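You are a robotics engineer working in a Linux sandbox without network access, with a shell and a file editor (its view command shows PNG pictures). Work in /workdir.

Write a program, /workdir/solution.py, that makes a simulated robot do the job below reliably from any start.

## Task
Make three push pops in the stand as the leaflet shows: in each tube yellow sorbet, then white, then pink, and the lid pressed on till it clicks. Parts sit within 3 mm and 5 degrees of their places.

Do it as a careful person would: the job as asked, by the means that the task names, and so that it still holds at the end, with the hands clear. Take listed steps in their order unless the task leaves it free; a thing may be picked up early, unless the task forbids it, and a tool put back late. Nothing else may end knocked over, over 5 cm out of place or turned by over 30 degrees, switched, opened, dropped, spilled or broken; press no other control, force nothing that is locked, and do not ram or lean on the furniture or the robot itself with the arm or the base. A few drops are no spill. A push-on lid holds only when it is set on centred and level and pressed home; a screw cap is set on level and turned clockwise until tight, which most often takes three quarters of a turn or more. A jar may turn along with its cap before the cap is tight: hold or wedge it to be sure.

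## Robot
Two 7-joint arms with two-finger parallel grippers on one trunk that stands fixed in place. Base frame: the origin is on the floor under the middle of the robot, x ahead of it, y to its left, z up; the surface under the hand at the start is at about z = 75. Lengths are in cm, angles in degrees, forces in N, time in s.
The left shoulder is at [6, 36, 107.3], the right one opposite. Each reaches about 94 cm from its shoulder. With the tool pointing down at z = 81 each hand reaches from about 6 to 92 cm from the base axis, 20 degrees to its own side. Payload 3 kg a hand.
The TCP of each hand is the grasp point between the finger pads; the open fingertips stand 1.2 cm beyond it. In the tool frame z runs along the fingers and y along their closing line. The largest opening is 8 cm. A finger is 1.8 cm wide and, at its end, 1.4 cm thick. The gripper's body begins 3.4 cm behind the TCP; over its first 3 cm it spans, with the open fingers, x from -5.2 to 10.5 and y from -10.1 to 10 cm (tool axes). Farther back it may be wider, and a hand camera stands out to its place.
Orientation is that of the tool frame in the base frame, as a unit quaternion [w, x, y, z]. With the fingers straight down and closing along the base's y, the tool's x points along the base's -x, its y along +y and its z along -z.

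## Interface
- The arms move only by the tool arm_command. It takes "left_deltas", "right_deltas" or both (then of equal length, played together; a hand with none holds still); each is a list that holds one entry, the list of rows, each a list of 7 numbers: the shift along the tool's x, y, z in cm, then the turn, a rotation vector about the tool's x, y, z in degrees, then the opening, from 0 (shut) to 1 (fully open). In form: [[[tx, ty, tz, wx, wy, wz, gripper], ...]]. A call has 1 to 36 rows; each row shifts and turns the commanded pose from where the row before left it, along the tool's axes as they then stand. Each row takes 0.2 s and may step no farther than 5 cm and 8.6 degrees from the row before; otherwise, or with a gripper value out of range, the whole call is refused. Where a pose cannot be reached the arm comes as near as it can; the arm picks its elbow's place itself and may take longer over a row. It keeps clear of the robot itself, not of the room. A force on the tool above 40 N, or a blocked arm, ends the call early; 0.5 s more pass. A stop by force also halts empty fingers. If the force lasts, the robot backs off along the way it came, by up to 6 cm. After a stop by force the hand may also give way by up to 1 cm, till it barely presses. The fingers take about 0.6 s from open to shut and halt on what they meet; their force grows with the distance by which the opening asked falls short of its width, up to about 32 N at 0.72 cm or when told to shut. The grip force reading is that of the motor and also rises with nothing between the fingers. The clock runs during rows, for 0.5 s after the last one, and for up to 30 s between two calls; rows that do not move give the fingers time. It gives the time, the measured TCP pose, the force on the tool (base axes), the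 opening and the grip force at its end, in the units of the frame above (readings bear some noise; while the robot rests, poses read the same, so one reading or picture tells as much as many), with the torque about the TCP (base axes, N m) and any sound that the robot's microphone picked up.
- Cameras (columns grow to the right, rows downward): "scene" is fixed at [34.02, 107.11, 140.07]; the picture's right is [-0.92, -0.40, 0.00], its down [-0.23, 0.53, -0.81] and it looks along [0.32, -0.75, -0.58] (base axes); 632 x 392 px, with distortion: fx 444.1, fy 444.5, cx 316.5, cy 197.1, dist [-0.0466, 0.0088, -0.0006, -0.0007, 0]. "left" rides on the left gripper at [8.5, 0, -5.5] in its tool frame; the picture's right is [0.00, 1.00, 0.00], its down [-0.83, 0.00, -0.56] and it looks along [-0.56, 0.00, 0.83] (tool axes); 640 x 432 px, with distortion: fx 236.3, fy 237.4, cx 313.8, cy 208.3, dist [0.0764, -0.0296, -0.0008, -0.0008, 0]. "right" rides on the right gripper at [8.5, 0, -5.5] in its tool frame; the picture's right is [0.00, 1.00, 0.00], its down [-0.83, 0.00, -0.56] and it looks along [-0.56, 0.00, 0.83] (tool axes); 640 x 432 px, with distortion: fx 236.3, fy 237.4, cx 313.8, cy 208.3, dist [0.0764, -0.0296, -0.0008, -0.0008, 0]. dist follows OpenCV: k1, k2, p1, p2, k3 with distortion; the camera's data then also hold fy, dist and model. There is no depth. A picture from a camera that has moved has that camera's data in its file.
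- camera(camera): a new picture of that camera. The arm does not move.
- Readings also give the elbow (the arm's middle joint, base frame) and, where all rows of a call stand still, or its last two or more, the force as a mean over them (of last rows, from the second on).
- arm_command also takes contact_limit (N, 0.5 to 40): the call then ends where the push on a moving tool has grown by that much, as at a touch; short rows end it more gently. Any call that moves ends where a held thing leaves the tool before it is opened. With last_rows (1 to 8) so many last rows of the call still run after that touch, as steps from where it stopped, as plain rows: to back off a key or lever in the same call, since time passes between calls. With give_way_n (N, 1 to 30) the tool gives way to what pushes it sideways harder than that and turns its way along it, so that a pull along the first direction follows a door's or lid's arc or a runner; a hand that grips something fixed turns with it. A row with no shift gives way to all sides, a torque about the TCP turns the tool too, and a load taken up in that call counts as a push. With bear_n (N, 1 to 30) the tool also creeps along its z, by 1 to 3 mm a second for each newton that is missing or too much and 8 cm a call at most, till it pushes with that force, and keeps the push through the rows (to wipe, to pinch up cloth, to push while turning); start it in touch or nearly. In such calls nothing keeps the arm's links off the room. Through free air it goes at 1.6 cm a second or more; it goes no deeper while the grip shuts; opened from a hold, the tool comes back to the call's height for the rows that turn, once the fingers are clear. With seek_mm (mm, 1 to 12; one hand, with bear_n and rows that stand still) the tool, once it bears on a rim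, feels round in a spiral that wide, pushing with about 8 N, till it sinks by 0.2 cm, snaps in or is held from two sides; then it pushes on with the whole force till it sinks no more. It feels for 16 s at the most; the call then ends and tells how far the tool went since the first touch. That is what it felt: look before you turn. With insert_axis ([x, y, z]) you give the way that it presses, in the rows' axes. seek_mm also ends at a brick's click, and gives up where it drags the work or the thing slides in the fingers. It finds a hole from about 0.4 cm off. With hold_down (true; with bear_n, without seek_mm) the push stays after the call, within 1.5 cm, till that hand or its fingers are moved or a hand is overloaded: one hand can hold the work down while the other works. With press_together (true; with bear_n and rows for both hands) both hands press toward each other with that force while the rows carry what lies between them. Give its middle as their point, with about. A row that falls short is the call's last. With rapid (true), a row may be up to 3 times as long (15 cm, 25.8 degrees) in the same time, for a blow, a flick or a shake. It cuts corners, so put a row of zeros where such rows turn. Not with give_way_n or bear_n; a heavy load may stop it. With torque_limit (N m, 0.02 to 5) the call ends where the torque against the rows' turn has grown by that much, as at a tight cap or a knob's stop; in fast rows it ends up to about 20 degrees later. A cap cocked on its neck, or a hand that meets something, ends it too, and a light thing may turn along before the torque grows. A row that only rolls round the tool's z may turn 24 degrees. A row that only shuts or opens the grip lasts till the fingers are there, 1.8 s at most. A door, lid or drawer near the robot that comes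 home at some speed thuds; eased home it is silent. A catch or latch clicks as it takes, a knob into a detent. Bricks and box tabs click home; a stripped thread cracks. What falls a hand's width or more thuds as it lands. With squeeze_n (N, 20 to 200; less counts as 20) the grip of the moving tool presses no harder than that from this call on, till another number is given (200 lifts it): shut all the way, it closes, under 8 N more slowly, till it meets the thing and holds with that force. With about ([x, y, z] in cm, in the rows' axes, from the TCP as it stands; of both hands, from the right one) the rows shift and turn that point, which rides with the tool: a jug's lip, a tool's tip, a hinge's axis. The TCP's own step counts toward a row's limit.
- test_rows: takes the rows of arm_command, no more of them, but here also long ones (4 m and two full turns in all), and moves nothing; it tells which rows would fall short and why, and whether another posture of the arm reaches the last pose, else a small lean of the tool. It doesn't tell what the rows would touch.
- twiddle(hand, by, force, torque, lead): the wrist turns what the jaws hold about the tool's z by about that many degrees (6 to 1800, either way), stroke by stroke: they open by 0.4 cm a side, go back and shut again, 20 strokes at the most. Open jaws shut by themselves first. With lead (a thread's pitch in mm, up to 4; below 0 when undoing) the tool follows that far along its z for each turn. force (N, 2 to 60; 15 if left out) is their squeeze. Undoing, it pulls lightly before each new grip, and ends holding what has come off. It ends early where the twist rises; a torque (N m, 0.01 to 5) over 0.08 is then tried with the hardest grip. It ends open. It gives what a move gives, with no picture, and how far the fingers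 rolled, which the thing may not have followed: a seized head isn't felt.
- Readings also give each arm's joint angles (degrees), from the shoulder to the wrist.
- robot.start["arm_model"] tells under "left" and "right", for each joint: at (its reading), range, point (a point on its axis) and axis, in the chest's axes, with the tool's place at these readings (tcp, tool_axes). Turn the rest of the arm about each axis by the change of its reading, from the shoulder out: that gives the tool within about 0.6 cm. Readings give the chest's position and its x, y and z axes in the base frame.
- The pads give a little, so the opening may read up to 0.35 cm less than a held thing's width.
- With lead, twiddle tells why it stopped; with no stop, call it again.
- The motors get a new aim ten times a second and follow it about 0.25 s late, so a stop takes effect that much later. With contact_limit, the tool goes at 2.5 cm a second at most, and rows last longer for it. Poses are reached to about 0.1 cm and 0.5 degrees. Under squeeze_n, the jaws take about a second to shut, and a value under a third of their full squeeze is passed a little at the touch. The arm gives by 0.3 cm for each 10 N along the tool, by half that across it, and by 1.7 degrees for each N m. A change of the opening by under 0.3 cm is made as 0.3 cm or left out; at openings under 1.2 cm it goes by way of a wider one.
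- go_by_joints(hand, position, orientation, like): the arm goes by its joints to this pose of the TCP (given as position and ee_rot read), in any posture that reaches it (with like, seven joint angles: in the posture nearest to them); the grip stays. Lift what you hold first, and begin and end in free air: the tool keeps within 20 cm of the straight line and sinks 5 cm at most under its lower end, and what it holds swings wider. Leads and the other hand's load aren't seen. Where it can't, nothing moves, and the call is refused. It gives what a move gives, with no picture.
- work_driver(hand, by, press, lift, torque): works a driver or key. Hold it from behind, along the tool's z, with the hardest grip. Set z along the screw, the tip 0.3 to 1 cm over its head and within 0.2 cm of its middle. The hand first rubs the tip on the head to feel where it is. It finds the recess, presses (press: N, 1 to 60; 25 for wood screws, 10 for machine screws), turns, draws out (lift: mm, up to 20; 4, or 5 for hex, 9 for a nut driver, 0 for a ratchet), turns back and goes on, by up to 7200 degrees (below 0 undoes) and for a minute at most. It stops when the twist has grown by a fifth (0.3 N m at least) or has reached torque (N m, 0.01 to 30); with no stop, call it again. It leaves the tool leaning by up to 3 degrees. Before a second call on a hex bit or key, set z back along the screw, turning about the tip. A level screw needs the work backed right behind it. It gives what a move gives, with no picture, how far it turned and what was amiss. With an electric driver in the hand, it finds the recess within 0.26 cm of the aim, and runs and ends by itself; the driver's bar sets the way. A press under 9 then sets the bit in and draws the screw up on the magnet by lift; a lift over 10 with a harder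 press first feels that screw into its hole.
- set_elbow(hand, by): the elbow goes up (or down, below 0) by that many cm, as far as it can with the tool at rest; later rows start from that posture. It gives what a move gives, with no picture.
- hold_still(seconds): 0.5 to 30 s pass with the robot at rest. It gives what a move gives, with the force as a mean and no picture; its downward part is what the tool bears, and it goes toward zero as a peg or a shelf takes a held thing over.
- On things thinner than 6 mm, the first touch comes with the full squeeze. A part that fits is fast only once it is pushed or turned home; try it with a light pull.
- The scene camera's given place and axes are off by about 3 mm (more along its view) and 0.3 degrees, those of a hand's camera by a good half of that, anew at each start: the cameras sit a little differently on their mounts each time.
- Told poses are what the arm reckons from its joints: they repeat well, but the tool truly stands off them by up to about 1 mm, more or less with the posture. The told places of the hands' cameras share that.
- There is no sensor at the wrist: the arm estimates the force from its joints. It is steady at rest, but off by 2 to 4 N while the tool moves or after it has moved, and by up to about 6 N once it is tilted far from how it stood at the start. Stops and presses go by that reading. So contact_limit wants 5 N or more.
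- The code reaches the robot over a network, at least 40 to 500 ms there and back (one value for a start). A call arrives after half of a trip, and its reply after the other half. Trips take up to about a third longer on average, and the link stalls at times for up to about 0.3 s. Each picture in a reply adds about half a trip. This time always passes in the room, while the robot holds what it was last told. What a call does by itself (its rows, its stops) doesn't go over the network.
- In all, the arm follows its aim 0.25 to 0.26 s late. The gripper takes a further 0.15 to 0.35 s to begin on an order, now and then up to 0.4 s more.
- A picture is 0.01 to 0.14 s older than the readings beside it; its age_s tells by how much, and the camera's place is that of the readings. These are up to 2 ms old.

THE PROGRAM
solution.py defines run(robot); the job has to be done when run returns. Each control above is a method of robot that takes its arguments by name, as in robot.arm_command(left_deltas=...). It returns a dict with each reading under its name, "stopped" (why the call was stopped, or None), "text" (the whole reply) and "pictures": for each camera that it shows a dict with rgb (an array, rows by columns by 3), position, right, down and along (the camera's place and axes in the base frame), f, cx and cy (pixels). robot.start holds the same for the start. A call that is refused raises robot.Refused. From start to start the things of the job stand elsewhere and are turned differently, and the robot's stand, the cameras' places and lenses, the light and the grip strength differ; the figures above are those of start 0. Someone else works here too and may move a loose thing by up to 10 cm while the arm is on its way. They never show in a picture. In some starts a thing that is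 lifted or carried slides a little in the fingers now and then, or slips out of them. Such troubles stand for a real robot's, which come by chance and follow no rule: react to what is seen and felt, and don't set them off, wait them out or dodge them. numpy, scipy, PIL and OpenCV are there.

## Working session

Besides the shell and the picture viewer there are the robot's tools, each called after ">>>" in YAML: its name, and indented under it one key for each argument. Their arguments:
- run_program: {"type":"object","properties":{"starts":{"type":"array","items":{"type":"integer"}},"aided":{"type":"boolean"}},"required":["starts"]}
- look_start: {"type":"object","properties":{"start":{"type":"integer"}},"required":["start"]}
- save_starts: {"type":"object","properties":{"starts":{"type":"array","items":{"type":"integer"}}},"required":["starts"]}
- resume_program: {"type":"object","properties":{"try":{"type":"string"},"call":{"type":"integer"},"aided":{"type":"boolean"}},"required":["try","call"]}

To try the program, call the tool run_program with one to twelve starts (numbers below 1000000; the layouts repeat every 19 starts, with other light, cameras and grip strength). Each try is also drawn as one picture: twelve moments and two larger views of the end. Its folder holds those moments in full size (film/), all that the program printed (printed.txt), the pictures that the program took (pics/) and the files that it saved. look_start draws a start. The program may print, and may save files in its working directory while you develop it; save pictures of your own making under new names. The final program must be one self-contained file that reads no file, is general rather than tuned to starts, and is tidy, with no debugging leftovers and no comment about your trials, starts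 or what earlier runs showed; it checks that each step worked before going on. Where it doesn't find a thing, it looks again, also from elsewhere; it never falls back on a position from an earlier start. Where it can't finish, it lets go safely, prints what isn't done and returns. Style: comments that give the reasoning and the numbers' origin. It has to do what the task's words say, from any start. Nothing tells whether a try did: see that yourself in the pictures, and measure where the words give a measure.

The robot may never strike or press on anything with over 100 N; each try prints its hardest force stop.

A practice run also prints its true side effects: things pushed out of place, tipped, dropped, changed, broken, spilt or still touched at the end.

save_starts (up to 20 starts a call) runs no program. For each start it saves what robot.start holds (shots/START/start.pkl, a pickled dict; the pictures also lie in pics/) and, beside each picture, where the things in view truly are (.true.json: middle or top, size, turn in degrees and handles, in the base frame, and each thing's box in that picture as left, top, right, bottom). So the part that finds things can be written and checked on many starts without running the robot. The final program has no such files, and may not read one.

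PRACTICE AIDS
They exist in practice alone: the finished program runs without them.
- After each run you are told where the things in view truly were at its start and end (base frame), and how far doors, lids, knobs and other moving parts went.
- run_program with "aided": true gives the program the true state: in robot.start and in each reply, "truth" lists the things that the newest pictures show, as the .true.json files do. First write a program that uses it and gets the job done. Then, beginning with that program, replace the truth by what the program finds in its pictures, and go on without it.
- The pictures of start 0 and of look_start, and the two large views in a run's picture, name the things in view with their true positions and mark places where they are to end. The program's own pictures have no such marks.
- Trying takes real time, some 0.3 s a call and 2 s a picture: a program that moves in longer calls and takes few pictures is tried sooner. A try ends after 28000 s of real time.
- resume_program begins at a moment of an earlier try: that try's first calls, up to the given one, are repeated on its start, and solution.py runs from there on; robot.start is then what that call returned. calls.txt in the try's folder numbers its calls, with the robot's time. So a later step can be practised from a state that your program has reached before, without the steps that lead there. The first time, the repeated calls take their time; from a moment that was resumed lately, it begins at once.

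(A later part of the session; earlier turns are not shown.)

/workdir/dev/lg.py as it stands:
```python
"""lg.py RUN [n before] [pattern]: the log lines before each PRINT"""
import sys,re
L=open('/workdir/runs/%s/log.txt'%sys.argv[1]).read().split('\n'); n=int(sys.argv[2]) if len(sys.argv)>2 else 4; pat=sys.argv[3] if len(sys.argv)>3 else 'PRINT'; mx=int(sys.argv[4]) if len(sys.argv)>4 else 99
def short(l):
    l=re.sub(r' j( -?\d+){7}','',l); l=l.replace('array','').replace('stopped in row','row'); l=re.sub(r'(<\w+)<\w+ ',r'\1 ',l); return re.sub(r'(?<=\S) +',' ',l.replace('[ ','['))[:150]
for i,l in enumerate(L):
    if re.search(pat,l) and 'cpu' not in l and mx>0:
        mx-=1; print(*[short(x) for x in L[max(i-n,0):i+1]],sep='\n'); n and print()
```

>>> run_program:
  starts: [3,4,5,6,7,8,9,10]
  aided: true

```text
start 3: the program ran to its end; ended at 489 s after 442 calls; force stops 0; side effects: none; picture: runs/022_start3/film.png
truly, at the start (base frame, cm): push pop stand middle [50.0, 28.5, 78.9], turned -93.0 degrees; push pop tube middle [59.7, 60.9, 78.0], turned -71.0 degrees; passion fruit sorbet round middle [59.4, 3.4, 76.5], turned -122.0 degrees; coconut sorbet round middle [65.3, -0.4, 76.5], turned -122.0 degrees; raspberry sorbet round middle [71.2, -4.1, 76.5], turned -122.0 degrees; push pop tube middle [62.1, 54.1, 78.0], turned -71.0 degrees; passion fruit sorbet round middle [55.6, -2.5, 76.5], turned -122.0 degrees; coconut sorbet round middle [61.5, -6.3, 76.5], turned -122.0 degrees; raspberry sorbet round middle [67.4, -10.0, 76.5], turned -122.0 degrees; push pop tube middle [64.5, 47.3, 78.0], turned -71.0 degrees; passion fruit sorbet round middle [51.8, -8.4, 76.5], turned -122.0 degrees; coconut sorbet round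 middle [57.7, -12.2, 76.5], turned -122.0 degrees; raspberry sorbet round middle [63.6, -15.9, 76.5], turned -122.0 degrees; push pop lid middle [66.0, 20.6, 75.7], turned 104.0 degrees; push pop lid middle [71.3, 34.7, 75.7], turned 25.0 degrees; push pop lid middle [75.5, 22.5, 75.7], turned -68.0 degrees
truly, at the end (base frame, cm): push pop stand middle [50.0, 28.5, 78.9], turned -93.0 degrees; push pop tube middle [50.0, 28.6, 83.1], turned -39.0 degrees; passion fruit sorbet round middle [50.3, 36.1, 84.4], turned -95.0 degrees; coconut sorbet round middle [50.3, 36.0, 86.5], turned -97.0 degrees; raspberry sorbet round middle [50.4, 36.0, 88.7], turned -97.0 degrees; push pop tube middle [50.3, 36.0, 83.1], turned -125.0 degrees; passion fruit sorbet round middle [50.0, 28.5, 84.4], turned -80.0 degrees; coconut sorbet round middle [49.9, 28.6, 86.5], turned -95.0 degrees; raspberry sorbet round middle [49.9, 28.6, 88.7], turned -95.0 degrees; push pop tube middle [49.6, 21.1, 83.1], turned -27.0 degrees; raspberry sorbet round middle [49.5, 21.1, 88.7], turned -83.0 degrees; push pop lid middle [50.3, 36.0, 89.8], turned 148.0 degrees; push pop lid middle [50.0, 28.6, 89.8], turned 53.0 degrees; push pop lid middle [49.6, 21.1, 89.8], turned -26.0 degrees; basket hoop middle [61.0, -40.0, 75.8], turned -90.0 degrees; pulp bag middle [75.0, -39.5, 78.1], turned 0.0 degrees
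cpu 47 pics 114

start 4: the program ran to its end; ended at 1250 s after 782 calls; force stops 0; side effects: none; picture: runs/022_start4/film.png
truly, at the start (base frame, cm): push pop stand middle [64.5, 33.1, 78.9], turned -175.0 degrees; push pop tube middle [81.9, 63.2, 78.0], turned -94.0 degrees; passion fruit sorbet round middle [61.4, 15.4, 76.5], turned -91.0 degrees; coconut sorbet round middle [68.4, 15.2, 76.5], turned -91.0 degrees; raspberry sorbet round middle [75.4, 15.1, 76.5], turned -91.0 degrees; push pop tube middle [81.4, 56.0, 78.0], turned -94.0 degrees; passion fruit sorbet round middle [61.3, 8.4, 76.5], turned -91.0 degrees; coconut sorbet round middle [68.3, 8.2, 76.5], turned -91.0 degrees; raspberry sorbet round middle [75.3, 8.1, 76.5], turned -91.0 degrees; push pop tube middle [80.9, 48.8, 78.0], turned -94.0 degrees; passion fruit sorbet round middle [61.2, 1.4, 76.5], turned -91.0 degrees; coconut sorbet round middle [68.2, 1.2, 76.5], turned -91.0 degrees; raspberry sorbet round middle [75.2, 1.1, 76.5], turned -91.0 degrees; push pop lid middle [62.6, 46.5, 75.7], turned -93.0 degrees; push pop lid middle [84.7, 36.1, 75.7], turned -51.0 degrees; push pop lid middle [83.6, 25.5, 75.7], turned -24.0 degrees
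truly, at the end (base frame, cm): push pop stand middle [64.5, 33.1, 78.9], turned -175.0 degrees; push pop tube middle [81.9, 63.2, 78.0], turned -94.0 degrees; passion fruit sorbet round middle [61.1, 21.6, 76.7], turned -145.0 degrees; coconut sorbet round middle [68.4, 15.2, 76.5], turned -91.0 degrees; raspberry sorbet round middle [75.4, 15.1, 76.5], turned -91.0 degrees; push pop tube middle [64.5, 33.1, 83.1], turned -179.0 degrees; passion fruit sorbet round middle [48.8, 5.8, 76.1], turned -81.0 degrees; coconut sorbet round middle [68.3, 8.2, 76.5], turned -91.0 degrees; raspberry sorbet round middle [75.3, 8.1, 76.5], turned -91.0 degrees; push pop tube middle [57.0, 32.4, 83.1], turned -166.0 degrees; passion fruit sorbet round middle [61.2, 1.4, 76.5], turned -91.0 degrees; coconut sorbet round middle [68.2, 1.2, 76.5], turned -91.0 degrees; raspberry sorbet round middle [75.2, 1.1, 76.5], turned -91.0 degrees; push pop lid middle [62.6, 46.5, 75.7], turned -93.0 degrees; push pop lid middle [84.7, 36.1, 75.7], turned -51.0 degrees; push pop lid middle [83.6, 25.5, 75.7], turned -24.0 degrees
tube for place 2, attempt 1: the tube is not where it was
tube for place 3, attempt 1: the tube is not where it was
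tube for place 3, attempt 2: the tube is not where it was
tube for place 3, attempt 3: the tube is not where it was
tube for place 3, attempt 4: the tube is not where it was
tube for place 3, attempt 5: the tube is not where it was
tube for place 3, attempt 6: the tube is not where it was
tube for place 3, attempt 7: the tube is not where it was
Not done: pop 3 lacks its tube and what follows.
yellow sorbet for place 1, attempt 1: the yellow sorbet sits badly in the fingers
yellow sorbet for place 1, attempt 2: the yellow sorbet sits badly in the fingers
yellow sorbet for place 1, attempt 3: the yellow sorbet sits badly in the fingers
yellow sorbet for place 1, attempt 4: the yellow sorbet sits badly in the fingers
yellow sorbet for place 1, attempt 5: the yellow sorbet sits badly in the fingers
yellow sorbet for place 1, attempt 6: the yellow sorbet sits badly in the fingers
yellow sorbet for place 1, attempt 7: the yellow sorbet sits badly in the fingers
Not done: pop 1 lacks its yellow sorbet and what follows.
yellow sorbet for place 2, attempt 1: the yellow sorbet sits badly in the fingers
yellow sorbet for place 2, attempt 2: the yellow sorbet sits badly in the fingers
yellow sorbet for place 2, attempt 3: the yellow sorbet sits badly in the fingers
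yellow sorbet for place 2, attempt 4: the yellow sorbet sits badly in the fingers
yellow sorbet for place 2, attempt 5: the yellow sorbet sits badly in the fingers
yellow sorbet for place 2, attempt 6: the yellow sorbet sits badly in the fingers
yellow sorbet for place 2, attempt 7: the yellow sorbet sits badly in the fingers
Not done: pop 2 lacks its yellow sorbet and what follows.
cpu 276 pics 221

start 5: the program ran to its end; ended at 780 s after 527 calls; force stops 0; side effects: none; picture: runs/022_start5/film.png
truly, at the start (base frame, cm): push pop stand middle [59.0, 29.9, 78.9], turned 29.0 degrees; push pop tube middle [72.1, 65.2, 78.0], turned -90.0 degrees; passion fruit sorbet round middle [65.3, 10.7, 76.5], turned -113.0 degrees; coconut sorbet round middle [71.8, 8.0, 76.5], turned -113.0 degrees; raspberry sorbet round middle [78.2, 5.3, 76.5], turned -113.0 degrees; push pop tube middle [72.1, 58.0, 78.0], turned -90.0 degrees; passion fruit sorbet round middle [62.6, 4.2, 76.5], turned -113.0 degrees; coconut sorbet round middle [69.1, 1.5, 76.5], turned -113.0 degrees; raspberry sorbet round middle [75.5, -1.2, 76.5], turned -113.0 degrees; push pop tube middle [72.1, 50.8, 78.0], turned -90.0 degrees; passion fruit sorbet round middle [59.9, -2.3, 76.5], turned -113.0 degrees; coconut sorbet round middle [66.4, -5.0, 76.5], turned -113.0 degrees; raspberry sorbet round middle [72.8, -7.7, 76.5], turned -113.0 degrees; push pop lid middle [55.7, 51.6, 75.7], turned -153.0 degrees; push pop lid middle [87.0, 60.1, 75.7], turned -49.0 degrees; push pop lid middle [77.8, 35.2, 75.7], turned 30.0 degrees
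truly, at the end (base frame, cm): push pop stand middle [59.0, 30.0, 78.9], turned 29.0 degrees; push pop tube middle [65.6, 33.6, 83.1], turned -160.0 degrees; passion fruit sorbet round middle [52.5, 26.3, 84.4], turned -139.0 degrees; coconut sorbet round middle [52.4, 26.5, 86.5], turned -129.0 degrees; raspberry sorbet round middle [52.5, 26.4, 88.7], turned -143.0 degrees; push pop tube middle [58.9, 29.9, 83.1], turned -166.0 degrees; passion fruit sorbet round middle [58.9, 29.8, 84.4], turned -146.0 degrees; coconut sorbet round middle [58.8, 29.9, 86.5], turned -145.0 degrees; raspberry sorbet round middle [58.8, 29.9, 88.7], turned -144.0 degrees; push pop tube middle [52.4, 26.4, 83.1], turned -139.0 degrees; passion fruit sorbet round middle [65.6, 33.7, 84.4], turned -145.0 degrees; coconut sorbet round middle [65.6, 33.7, 86.5], turned -143.0 degrees; raspberry sorbet round middle [65.6, 33.6, 88.7], turned -146.0 degrees; push pop lid middle [52.4, 26.4, 89.8], turned 160.0 degrees; push pop lid middle [65.6, 33.6, 89.8], turned -81.0 degrees; push pop lid middle [58.9, 29.9, 89.8], turned 42.0 degrees
yellow sorbet for place 2, attempt 1: the yellow sorbet has slipped out of the fingers
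lid for place 3, attempt 1: the fingers met something on the way to the lid
lid for place 3, attempt 2: the left arm stopped: it fell short
cpu 82 pics 139

start 6: the program ran to its end; ended at 1863 s after 1158 calls; force stops 0; side effects: pops passion2 is still touched; picture: runs/022_start6/film.png
truly, at the start (base frame, cm): push pop stand middle [63.9, 24.9, 78.9], turned 103.0 degrees; push pop tube middle [75.9, 63.3, 78.0], turned -96.0 degrees; passion fruit sorbet round middle [70.0, 2.5, 76.5], turned -117.0 degrees; coconut sorbet round middle [76.2, -0.7, 76.5], turned -117.0 degrees; raspberry sorbet round middle [82.4, -4.0, 76.5], turned -117.0 degrees; push pop tube middle [75.2, 56.2, 78.0], turned -96.0 degrees; passion fruit sorbet round middle [66.8, -3.7, 76.5], turned -117.0 degrees; coconut sorbet round middle [73.0, -6.9, 76.5], turned -117.0 degrees; raspberry sorbet round middle [79.2, -10.2, 76.5], turned -117.0 degrees; push pop tube middle [74.4, 49.0, 78.0], turned -96.0 degrees; passion fruit sorbet round middle [63.6, -9.9, 76.5], turned -117.0 degrees; coconut sorbet round middle [69.8, -13.2, 76.5], turned -117.0 degrees; raspberry sorbet round middle [76.0, -16.4, 76.5], turned -117.0 degrees; push pop lid middle [83.3, 38.8, 75.7], turned -109.0 degrees; push pop lid middle [77.4, 18.8, 75.7], turned -114.0 degrees; push pop lid middle [80.5, 28.8, 75.7], turned -71.0 degrees
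truly, at the end (base frame, cm): push pop stand middle [64.0, 24.9, 78.9], turned 102.0 degrees; push pop tube middle [65.6, 17.6, 83.1], turned -48.0 degrees; passion fruit sorbet round middle [62.4, 32.4, 84.4], turned -75.0 degrees; coconut sorbet round middle [62.4, 32.4, 86.5], turned -75.0 degrees; raspberry sorbet round middle [62.3, 32.4, 88.7], turned -74.0 degrees; push pop tube middle [64.0, 24.8, 83.1], turned -36.0 degrees; coconut sorbet round middle [63.9, 24.8, 86.5], turned -77.0 degrees; raspberry sorbet round middle [64.0, 24.8, 88.7], turned -74.0 degrees; push pop tube middle [62.4, 32.3, 83.1], turned -52.0 degrees; passion fruit sorbet round middle [64.0, 24.9, 84.4], turned -66.0 degrees; coconut sorbet round middle [69.8, -13.2, 76.5], turned -117.0 degrees; raspberry sorbet round middle [76.0, -16.4, 76.5], turned -117.0 degrees; push pop lid middle [83.3, 38.8, 75.7], turned -109.0 degrees; push pop lid middle [77.4, 18.8, 75.7], turned -114.0 degrees; push pop lid middle [80.5, 28.8, 75.7], turned -71.0 degrees; basket hoop middle [71.0, -40.0, 75.8], turned -90.0 degrees
tube for place 1, attempt 1: the stick missed its hole
tube for place 2, attempt 1: the tube is not where it was
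yellow sorbet for place 2, attempt 1: the yellow sorbet has slipped out of the fingers
yellow sorbet for place 2, attempt 2: the yellow sorbet has slipped out of the fingers
yellow sorbet for place 3, attempt 1: no yellow sorbet is in sight
yellow sorbet for place 3, attempt 2: no yellow sorbet is in sight
yellow sorbet for place 3, attempt 3: no yellow sorbet is in sight
yellow sorbet for place 3, attempt 4: no yellow sorbet is in sight
yellow sorbet for place 3, attempt 5: no yellow sorbet is in sight
yellow sorbet for place 3, attempt 6: no yellow sorbet is in sight
yellow sorbet for place 3, attempt 7: no yellow sorbet is in sight
Not done: pop 3 lacks its yellow sorbet and what follows.
pink sorbet for place 1, attempt 1: the stand is not where it was
pink sorbet for place 1, attempt 2: the stand is not in sight
pink sorbet for place 2, attempt 1: the pink sorbet has slipped out of the fingers
lid for place 1, attempt 1: the lid is not where it was
lid for place 1, attempt 2: the lid is not where it was
lid for place 1, attempt 3: the lid is not where it was
lid for place 1, attempt 4: the lid is not where it was
lid for place 1, attempt 5: the lid is not where it was
lid for place 1, attempt 6: the lid is not where it was
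lid for place 1, attempt 7: the lid is not where it was
Not done: pop 1 lacks its lid and what follows.
lid for place 2, attempt 1: the lid is not where it was
lid for place 2, attempt 2: the lid is not where it was
lid for place 2, attempt 3: the lid is not where it was
lid for place 2, attempt 4: the lid is not where it was
lid for place 2, attempt 5: the lid is not where it was
lid for place 2, attempt 6: the lid is not where it was
lid for place 2, attempt 7: the lid is not where it was
Not done: pop 2 lacks its lid and what follows.
cpu 422 pics 338

start 7: the program ran to its end; ended at 699 s after 468 calls; force stops 0; side effects: none; picture: runs/022_start7/film.png
truly, at the start (base frame, cm): push pop stand middle [57.9, 26.7, 78.9], turned -88.0 degrees; push pop tube middle [67.9, 62.9, 78.0], turned -83.0 degrees; passion fruit sorbet round middle [62.3, 4.6, 76.5], turned -90.0 degrees; coconut sorbet round middle [69.3, 4.6, 76.5], turned -90.0 degrees; raspberry sorbet round middle [76.3, 4.7, 76.5], turned -90.0 degrees; push pop tube middle [68.8, 55.8, 78.0], turned -83.0 degrees; passion fruit sorbet round middle [62.3, -2.4, 76.5], turned -90.0 degrees; coconut sorbet round middle [69.3, -2.4, 76.5], turned -90.0 degrees; raspberry sorbet round middle [76.3, -2.3, 76.5], turned -90.0 degrees; push pop tube middle [69.7, 48.7, 78.0], turned -83.0 degrees; passion fruit sorbet round middle [62.3, -9.4, 76.5], turned -90.0 degrees; coconut sorbet round middle [69.3, -9.4, 76.5], turned -90.0 degrees; raspberry sorbet round middle [76.3, -9.3, 76.5], turned -90.0 degrees; push pop lid middle [76.6, 27.5, 75.7], turned -79.0 degrees; push pop lid middle [43.7, 34.1, 75.7], turned 21.0 degrees; push pop lid middle [71.7, 14.4, 75.7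], turned -74.0 degrees
truly, at the end (base frame, cm): push pop stand middle [57.9, 26.7, 78.9], turned -88.0 degrees; push pop tube middle [58.1, 19.3, 83.1], turned -61.0 degrees; passion fruit sorbet round middle [57.6, 34.1, 84.4], turned -59.0 degrees; coconut sorbet round middle [57.6, 34.2, 86.5], turned -58.0 degrees; raspberry sorbet round middle [57.6, 34.2, 88.7], turned -58.0 degrees; push pop tube middle [57.9, 26.7, 83.1], turned -47.0 degrees; passion fruit sorbet round middle [57.9, 26.8, 84.4], turned -58.0 degrees; coconut sorbet round middle [57.9, 26.6, 86.5], turned -57.0 degrees; push pop tube middle [57.6, 34.2, 83.1], turned -46.0 degrees; passion fruit sorbet round middle [58.2, 19.2, 84.4], turned -39.0 degrees; coconut sorbet round middle [57.9, 19.3, 86.5], turned -61.0 degrees; push pop lid middle [58.1, 19.3, 89.8], turned -47.0 degrees; push pop lid middle [57.6, 34.2, 89.8], turned -8.0 degrees; push pop lid middle [57.9, 26.7, 89.8], turned -13.0 degrees; basket hoop middle [61.0, -40.0, 75.8], turned -90.0 degrees; pulp bag middle [75.0, -39.5, 78.1], turned 0.0 degrees
pink sorbet for place 3, attempt 1: the pink sorbet sits badly in the fingers
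cpu 60 pics 121

start 8: the program ran to its end; ended at 827 s after 593 calls; force stops 0; side effects: none; picture: runs/022_start8/film.png
truly, at the start (base frame, cm): push pop stand middle [55.4, 26.0, 78.9], turned -87.0 degrees; push pop tube middle [61.5, 63.4, 78.0], turned -82.0 degrees; passion fruit sorbet round middle [55.1, 5.6, 76.5], turned -115.0 degrees; coconut sorbet round middle [61.4, 2.6, 76.5], turned -115.0 degrees; raspberry sorbet round middle [67.7, -0.4, 76.5], turned -115.0 degrees; push pop tube middle [62.4, 56.2, 78.0], turned -82.0 degrees; passion fruit sorbet round middle [52.1, -0.7, 76.5], turned -115.0 degrees; coconut sorbet round middle [58.4, -3.7, 76.5], turned -115.0 degrees; raspberry sorbet round middle [64.7, -6.7, 76.5], turned -115.0 degrees; push pop tube middle [63.4, 49.1, 78.0], turned -82.0 degrees; passion fruit sorbet round middle [49.1, -7.0, 76.5], turned -115.0 degrees; coconut sorbet round middle [55.4, -10.0, 76.5], turned -115.0 degrees; raspberry sorbet round middle [61.8, -13.0, 76.5], turned -115.0 degrees; push pop lid middle [68.7, 28.1, 75.7], turned 99.0 degrees; push pop lid middle [73.0, 37.1, 75.7], turned -84.0 degrees; push pop lid middle [87.2, -4.4, 75.7], turned 118.0 degrees
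truly, at the end (base frame, cm): push pop stand middle [55.3, 26.0, 78.9], turned -87.0 degrees; push pop tube middle [55.7, 18.5, 83.1], turned -60.0 degrees; passion fruit sorbet round middle [55.1, 33.4, 84.4], turned -173.0 degrees; coconut sorbet round middle [55.2, 33.5, 86.5], turned -84.0 degrees; raspberry sorbet round middle [55.1, 33.4, 88.7], turned -83.0 degrees; push pop tube middle [55.4, 26.0, 83.1], turned -58.0 degrees; passion fruit sorbet round middle [55.3, 26.1, 84.4], turned -67.0 degrees; coconut sorbet round middle [55.4, 26.0, 86.5], turned -78.0 degrees; push pop tube middle [55.0, 33.5, 83.1], turned -46.0 degrees; passion fruit sorbet round middle [55.7, 18.6, 84.4], turned -67.0 degrees; coconut sorbet round middle [55.5, 18.5, 86.5], turned -66.0 degrees; raspberry sorbet round middle [55.6, 18.5, 88.7], turned -67.0 degrees; push pop lid middle [55.0, 33.5, 89.8], turned 99.0 degrees; push pop lid middle [55.4, 26.0, 89.8], turned -109.0 degrees; push pop lid middle [55.7, 18.5, 89.8], turned 173.0 degrees; basket hoop middle [61.0, -40.0, 75.8], turned -90.0 degrees
white sorbet for place 2, attempt 1: the white sorbet has slipped out of the fingers
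white sorbet for place 2, attempt 2: the white sorbet has slipped out of the fingers
lid for place 2, attempt 1: the left arm stopped: it fell short
lid for place 2, attempt 2: the left arm stopped: it fell short
lid for place 3, attempt 1: the left arm stopped: it fell short
cpu 112 pics 156

start 9: the program ran to its end; ended at 786 s after 556 calls; force stops 0; side effects: none; picture: runs/022_start9/film.png
truly, at the start (base frame, cm): push pop stand middle [51.9, 30.8, 78.9], turned 60.0 degrees; push pop tube middle [72.5, 68.3, 78.0], turned -115.0 degrees; passion fruit sorbet round middle [57.6, 8.5, 76.5], turned -87.0 degrees; coconut sorbet round middle [64.6, 8.8, 76.5], turned -87.0 degrees; raspberry sorbet round middle [71.6, 9.2, 76.5], turned -87.0 degrees; push pop tube middle [69.4, 61.7, 78.0], turned -115.0 degrees; passion fruit sorbet round middle [58.0, 1.5, 76.5], turned -87.0 degrees; coconut sorbet round middle [65.0, 1.8, 76.5], turned -87.0 degrees; raspberry sorbet round middle [72.0, 2.2, 76.5], turned -87.0 degrees; push pop tube middle [66.4, 55.2, 78.0], turned -115.0 degrees; passion fruit sorbet round middle [58.4, -5.5, 76.5], turned -87.0 degrees; coconut sorbet round middle [65.3, -5.2, 76.5], turned -87.0 degrees; raspberry sorbet round middle [72.3, -4.8, 76.5], turned -87.0 degrees; push pop lid middle [68.1, 42.6, 75.7], turned -79.0 degrees; push pop lid middle [72.5, 34.0, 75.7], turned -117.0 degrees; push pop lid middle [73.2, 23.1, 75.7], turned -57.0 degrees
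truly, at the end (base frame, cm): push pop stand middle [51.9, 30.8, 78.9], turned 60.0 degrees; push pop tube middle [51.9, 30.9, 83.1], turned -125.0 degrees; passion fruit sorbet round middle [48.0, 24.3, 84.4], turned -85.0 degrees; coconut sorbet round middle [48.2, 24.5, 86.5], turned -88.0 degrees; raspberry sorbet round middle [48.1, 24.4, 88.7], turned -101.0 degrees; push pop tube middle [55.6, 37.3, 83.1], turned -137.0 degrees; passion fruit sorbet round middle [55.4, 37.4, 84.4], turned -86.0 degrees; coconut sorbet round middle [51.9, 30.8, 86.5], turned -85.0 degrees; raspberry sorbet round middle [51.9, 31.0, 88.7], turned -85.0 degrees; push pop tube middle [48.2, 24.4, 83.1], turned -136.0 degrees; passion fruit sorbet round middle [51.9, 30.9, 84.4], turned -72.0 degrees; coconut sorbet round middle [55.5, 37.4, 86.5], turned -87.0 degrees; raspberry sorbet round middle [55.4, 37.4, 88.7], turned -86.0 degrees; push pop lid middle [48.2, 24.4, 89.8], turned -63.0 degrees; push pop lid middle [51.9, 30.9, 89.8], turned -102.0 degrees; push pop lid middle [55.6, 37.3, 89.8], turned -26.0 degrees
tube for place 1, attempt 1: the stick missed its hole
tube for place 3, attempt 1: the stick missed its hole
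cpu 104 pics 144

start 10: the program ran to its end; ended at 599 s after 516 calls; force stops 0; side effects: pops berry2 broken; picture: runs/022_start10/film.png
truly, at the start (base frame, cm): push pop stand middle [60.1, 35.0, 78.9], turned 100.0 degrees; push pop tube middle [69.4, 73.8, 78.0], turned -93.0 degrees; passion fruit sorbet round middle [67.4, 14.0, 76.5], turned -115.0 degrees; coconut sorbet round middle [73.8, 11.1, 76.5], turned -115.0 degrees; raspberry sorbet round middle [80.1, 8.1, 76.5], turned -115.0 degrees; push pop tube middle [69.0, 66.6, 78.0], turned -93.0 degrees; passion fruit sorbet round middle [64.5, 7.6, 76.5], turned -115.0 degrees; coconut sorbet round middle [70.9, 4.7, 76.5], turned -115.0 degrees; raspberry sorbet round middle [77.2, 1.8, 76.5], turned -115.0 degrees; push pop tube middle [68.7, 59.4, 78.0], turned -93.0 degrees; passion fruit sorbet round middle [61.6, 1.3, 76.5], turned -115.0 degrees; coconut sorbet round middle [67.9, -1.6, 76.5], turned -115.0 degrees; raspberry sorbet round middle [74.3, -4.6, 76.5], turned -115.0 degrees; push pop lid middle [72.9, 50.0, 75.7], turned 25.0 degrees; push pop lid middle [73.2, 35.5, 75.7], turned 11.0 degrees; push pop lid middle [77.5, 25.7, 75.7], turned -124.0 degrees
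truly, at the end (base frame, cm): push pop stand middle [60.0, 35.0, 78.9], turned 101.0 degrees; push pop tube middle [61.3, 27.6, 83.1], turned -39.0 degrees; passion fruit sorbet round middle [59.9, 34.9, 84.4], turned -66.0 degrees; coconut sorbet round middle [59.8, 35.1, 86.5], turned -93.0 degrees; raspberry sorbet round middle [58.7, 42.4, 88.7], turned -104.0 degrees; push pop tube middle [60.0, 35.1, 83.1], turned -47.0 degrees; passion fruit sorbet round middle [58.5, 42.5, 84.4], turned -71.0 degrees; coconut sorbet round middle [58.6, 42.5, 86.5], turned -71.0 degrees; push pop tube middle [58.6, 42.4, 83.1], turned -38.0 degrees; coconut sorbet round middle [61.2, 27.5, 86.5], turned -71.0 degrees; push pop lid middle [60.0, 35.1, 89.8], turned 65.0 degrees; push pop lid middle [58.6, 42.4, 89.8], turned -9.0 degrees; push pop lid middle [61.3, 27.6, 89.8], turned -69.0 degrees; basket hoop middle [66.0, -30.0, 75.8], turned -90.0 degrees; juice pan middle [67.8, -47.5, 76.3], turned -90.0 degrees; pulp bag middle [80.0, -35.5, 78.1], turned 0.0 degrees
pink sorbet for place 2, attempt 1: the fingers did not close on the pink sorbet
cpu 59 pics 123
```

```bash
cd /workdir; python3 dev/lg.py 022_start10 26 'did not close' | grep -v ' 5.[56]' ; for r in 3 5 7 8 9 10; do grep -h 'close_on' runs/022_start$r/log.txt | awk '{for(i=1;i<=NF;i++) if($i=="w" && $(i+1)<4.4) {printf "%s/%s ", $(i+1), $(i+2); if ($(i+2)>=0.6) printf "| "}}'; echo; done
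```

```text
 373.0 === ADD pink sorbet 1
 377.0 LOOK 82 sight<take [77.71 1.59 84.64] yaw -30 lean 10
 377.0 sight pink sorbet [77.2 1.77 75.37] d [-0.36 0.18 0.14] s 0.90 err [-0. -0.03 -0.05] tilt 0
 378.4 LOOK 83 sight<take [77.37 1.76 80.33] yaw -30 lean 10
 378.4 sight pink sorbet [77.24 1.77 75.39] d [0.04 0. 0.01] s 0.90 err [0.04 -0.03 -0.04] tilt 0
 381.5 play set_opening<close_on 1 [77.36, 1.74, 77.72] F [-2.1, -1.0, 0.5] w 4.21 0.0 
 383.7 play set_opening<close_on 1 [77.36, 1.74, 77.72] F [-2.1, -0.9, 0.5] w 4.14 0.4 
 386.7 play set_opening<close_on 1 [77.37, 1.74, 77.73] F [-1.5, -0.8, 0.6] w 4.12 0.1 
 389.1 play set_opening<close_on 1 [77.37, 1.73, 77.73] F [-1.4, -0.9, 0.7] w 4.12 0.0 
 391.1 play set_opening<close_on 1 [77.36, 1.73, 77.73] F [-1.5, -0.8, 0.7] w 4.0 0.0 
 393.3 play set_opening<close_on 1 [77.36, 1.73, 77.73] F [-1.5, -0.8, 0.7] w 4.0 0.1 
 395.7 play set_opening<close_on 1 [77.36, 1.73, 77.73] F [-1.5, -0.8, 0.7] w 4.0 0.1 
 398.1 play set_opening<close_on 1 [77.36, 1.73, 77.73] F [-1.5, -0.8, 0.7] w 4.0 0.0 
 400.5 play set_opening<close_on 1 [77.36, 1.73, 77.73] F [-1.4, -0.9, 0.7] w 3.91 0.1 
 403.0 play set_opening<close_on 1 [77.36, 1.73, 77.73] F [-1.5, -0.9, 0.7] w 3.91 0.0 
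 404.2 PRINT pink sorbet for place 2, attempt 1: the fingers did not close on the pink sorbet

4.21/0.1 4.13/1.3 | 4.13/0.0 4.13/0.0 4.13/0.0 4.07/1.1 | 4.19/0.1 4.19/0.0 4.1/0.5 4.11/0.9 | 4.22/0.0 4.17/2.6 | 4.19/0.7 | 4.19/0.1 4.19/0.0 4.12/1.3 | 4.22/0.0 4.13/0.7 | 4.16/1.0 | 4.16/0.1 4.16/0.0 4.16/0.1 4.08/1.3 | 
4.16/0.8 | 4.16/0.9 | 4.16/0.1 4.16/0.0 4.16/0.1 4.07/1.4 | 4.18/0.0 4.18/0.1 4.12/1.2 | 4.2/0.2 4.18/2.4 | 4.18/0.1 4.18/0.1 4.16/2.8 | 4.16/0.1 4.18/0.2 4.18/0.2 4.14/3.7 | 4.16/0.9 | 4.16/1.5 | 4.16/0.2 4.16/0.4 4.16/0.0 4.09/1.3 | 
4.19/0.1 4.19/0.0 4.13/0.6 | 4.22/0.1 4.14/1.4 | 4.18/0.3 4.18/1.3 | 4.18/0.3 4.18/0.2 4.14/1.8 | 4.14/0.4 4.14/0.3 4.14/0.3 4.13/3.3 | 4.14/1.2 | 4.14/0.2 4.16/0.0 4.16/0.0 4.08/1.4 | 4.18/0.0 4.18/0.1 4.11/1.0 | 4.21/0.1 4.13/1.1 | 
4.19/0.2 4.12/0.8 | 4.16/1.2 | 4.19/0.9 | 4.19/0.1 4.19/0.1 4.16/1.8 | 4.19/0.3 4.19/0.2 4.19/2.3 | 4.19/0.1 4.19/0.0 4.19/2.4 | 4.19/0.2 4.19/0.0 4.16/1.7 | 4.22/0.1 4.19/1.3 | 4.19/0.1 4.19/0.1 4.12/1.4 | 4.22/0.1 4.16/1.1 | 4.16/1.0 | 
4.2/0.1 4.2/0.1 4.12/0.6 | 4.22/0.0 4.14/0.4 4.01/4.4 | 4.22/0.1 4.12/0.1 4.12/0.2 4.12/0.0 4.07/1.5 | 4.16/0.0 4.16/0.0 4.16/0.0 4.1/1.4 | 4.22/0.1 4.12/0.2 4.12/0.3 4.12/0.2 4.1/2.7 | 4.22/0.0 4.12/1.2 | 4.22/0.1 4.14/1.0 | 4.14/0.0 4.14/0.1 4.14/0.0 4.07/0.9 | 4.16/0.1 4.16/0.2 4.16/0.1 4.08/0.9 | 
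4.19/0.0 4.19/0.1 4.12/1.4 | 4.21/0.1 4.14/0.6 | 4.14/0.4 4.16/0.1 4.0/5.5 | 4.21/0.3 4.16/2.0 | 4.16/0.0 4.16/0.0 4.16/0.0 4.12/2.2 | 4.21/0.1 4.16/1.9 | 4.19/0.5 4.19/0.5 4.12/0.8 | 4.21/0.0 4.14/0.4 4.12/0.1 4.12/0.0 4.0/0.0 4.0/0.1 4.0/0.1 4.0/0.0 3.91/0.1 3.91/0.0 4.21/0.1 4.12/0.1 4.12/0.0 4.12/0.1 4.0/0.0 4.0/0.0 4.0/0.3 4.0/0.0 3.93/0.8 | 4.14/0.4 4.16/0.1 4.16/0.1 4.07/0.1 4.07/0.0 4.07/0.1 3.98/0.7 | 
```

```bash
cd /workdir; python3 dev/lg.py 022_start6 5 'slipped' 3; python3 dev/lg.py 022_start5 4 'slipped' 1;  python3 dev/lg.py 022_start8 4 'slipped' 2; python3 dev/lg.py 022_start4 3 'badly' 2; python3 dev/lg.py 022_start7 3 'badly' 1
```

```text
 358.8 LOOK 59 sight_load<take [66.88 -3.73 84.54] yaw -30 lean 0
 358.8 held yellow sorbet [0.11 0.03 2.15] ax 0.3 d [0.18 0.03 0.04] s 0.92 err [0.01 0.06 0.07] tilt 0
 363.5 play go<start 13 [64.14, 24.91, 95.7] F [0.1, 1.1, 0.9] w 4.18 0.1 thud
 363.5 LOOK 60 sight_load<sight_stand [64.14 24.91 95.7 ] yaw 12 lean 0
 363.5 held yellow sorbet [-0.55 -0.03 1.41] ax 18.8 d [-0.48 -0.03 -0.7 ] s 0.43 err [2.62 -7.33 10.91] tilt 0
 363.5 PRINT yellow sorbet for place 2, attempt 1: the yellow sorbet has slipped out of the fingers

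 410.6 sight yellow sorbet [63.61 -9.91 75.39] d [-0.03 0.05 0.03] s 0.93 err [0.01 -0.01 -0.04] tilt 0
 412.9 play feel<take 5 [63.58, -9.88, 77.51] F [-0.6, -0.7, 0.7] w 5.58 0.1 
 414.3 play set_opening<close_on 1 [63.59, -9.87, 77.42] F [-0.4, -0.8, 0.5] w 4.18 0.8 
 416.1 LOOK 70 sight_load<take [63.5 -9.83 84.4 ] yaw -45 lean 0
 416.1 held yellow sorbet [0.04 -0.02 2.04] ax 0.2 d [0.08 -0.02 0. ] s 0.20 err [-0.13 0.08 6.94] tilt 0
 416.1 PRINT yellow sorbet for place 2, attempt 2: the yellow sorbet has slipped out of the fingers

1145.1 play set_opening<close_on 1 [79.2, -10.15, 78.29] F [-0.3, 1.1, 0.2] w 4.18 0.0 
1146.5 play set_opening<close_on 1 [79.2, -10.15, 78.28] F [0.0, 1.2, 0.6] w 5.58 0.1 
1152.3 play set_opening<close_on 1 [79.2, -10.15, 78.28] F [-0.4, 1.2, 0.3] w 4.18 0.7 
1154.1 LOOK 211 sight_load<take [79.18 -10.15 85.2 ] yaw -30 lean 30
1154.1 held pink sorbet [0.85 0.06 0.8 ] ax 55.5 d [-0.51 0.06 -1.73] s 0.32 err [0.13 0.14 8.55] tilt 0
1154.1 PRINT pink sorbet for place 2, attempt 1: the pink sorbet has slipped out of the fingers

 270.1 play feel<take 5 [62.45, 4.07, 77.57] F [0.6, 0.2, -0.7] w 5.56 0.0 
 271.6 play set_opening<close_on 1 [62.44, 4.07, 77.57] F [0.6, 0.2, -0.7] w 4.16 0.9 
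 273.4 LOOK 42 sight_load<take [62.55 3.98 84.53] yaw -30 lean 0
 273.4 held yellow sorbet [0.49 0.04 1.19] ax 22.8 d [0.63 0.04 -0.97] s 0.51 err [0.01 -0.16 7.83] tilt 0
 273.4 PRINT yellow sorbet for place 2, attempt 1: the yellow sorbet has slipped out of the fingers

 366.3 play set_opening<close_on 1 [58.29, -3.64, 77.39] F [-1.5, 0.1, 0.1] w 5.58 0.0 
 367.6 play set_opening<close_on 1 [58.29, -3.64, 77.39] F [-1.6, 0.0, 0.3] w 4.19 2.3 
 369.4 LOOK 63 sight_load<take [58.26 -3.61 84.34] yaw -45 lean 0
 369.4 held white sorbet [0.17 0.08 2.91] ax 25.3 d [0.29 0.08 0.96] s 0.40 err [0.03 -0.05 5.91] tilt 0
 369.4 PRINT white sorbet for place 2, attempt 1: the white sorbet has slipped out of the fingers

 419.0 play set_opening<close_on 1 [58.16, -3.62, 77.36] F [-1.3, 0.3, 1.5] w 5.61 0.1 
 420.2 play set_opening<close_on 1 [58.16, -3.62, 77.35] F [-1.3, 0.4, 1.5] w 4.19 2.4 
 421.9 LOOK 73 sight_load<take [58.2 -3.59 84.3 ] yaw -30 lean 0
 421.9 held white sorbet [-0.18 -0.26 2.82] ax 35.0 d [0.1 -0.26 0.92] s 0.56 err [0.38 -0.48 5.86] tilt 0
 421.9 PRINT white sorbet for place 2, attempt 2: the white sorbet has slipped out of the fingers

 492.3 held yellow sorbet [-0.15 0.04 2.17] ax -0.3 d [-0.01 0.04 0.01] s 0.95 err [0.03 0.12 0.06] tilt 0
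 496.4 LOOK 85 sight_load<sight_stand [56.97 32.86 95.86] yaw -85 lean -0
 496.4 held yellow sorbet [-0.19 0.03 2.18] ax -0.2 d [-0.04 0.03 0.01] s 0.98 err [0. 0.08 -0.04] tilt 0
 496.4 PRINT yellow sorbet for place 1, attempt 1: the yellow sorbet sits badly in the fingers

 519.4 lid [83.64 25.8 75. ] s 0.85
 535.2 LOOK 93 sight_load<sight_stand [56.9 32.76 95.9 ] yaw -85 lean -0
 535.2 held yellow sorbet [-0.16 -0. 2.19] ax -0.1 d [-0.01 -0. 0.02] s 0.98 err [-0.01 0.11 -0.01] tilt 1
 535.2 PRINT yellow sorbet for place 1, attempt 2: the yellow sorbet sits badly in the fingers

 549.4 play set_opening<close_on 1 [76.14, -9.27, 77.66] F [-0.8, -0.4, 0.2] w 4.13 1.1 
 552.0 LOOK 91 sight_load<take [76.12 -9.41 84.66] yaw -30 lean 20
 552.0 held pink sorbet [0.57 -0.01 2.2 ] ax 19.9 d [0.03 -0.01 0.01] s 0.97 err [-0. -0.03 -0.03] tilt 0
 552.0 PRINT pink sorbet for place 3, attempt 1: the pink sorbet sits badly in the fingers
```

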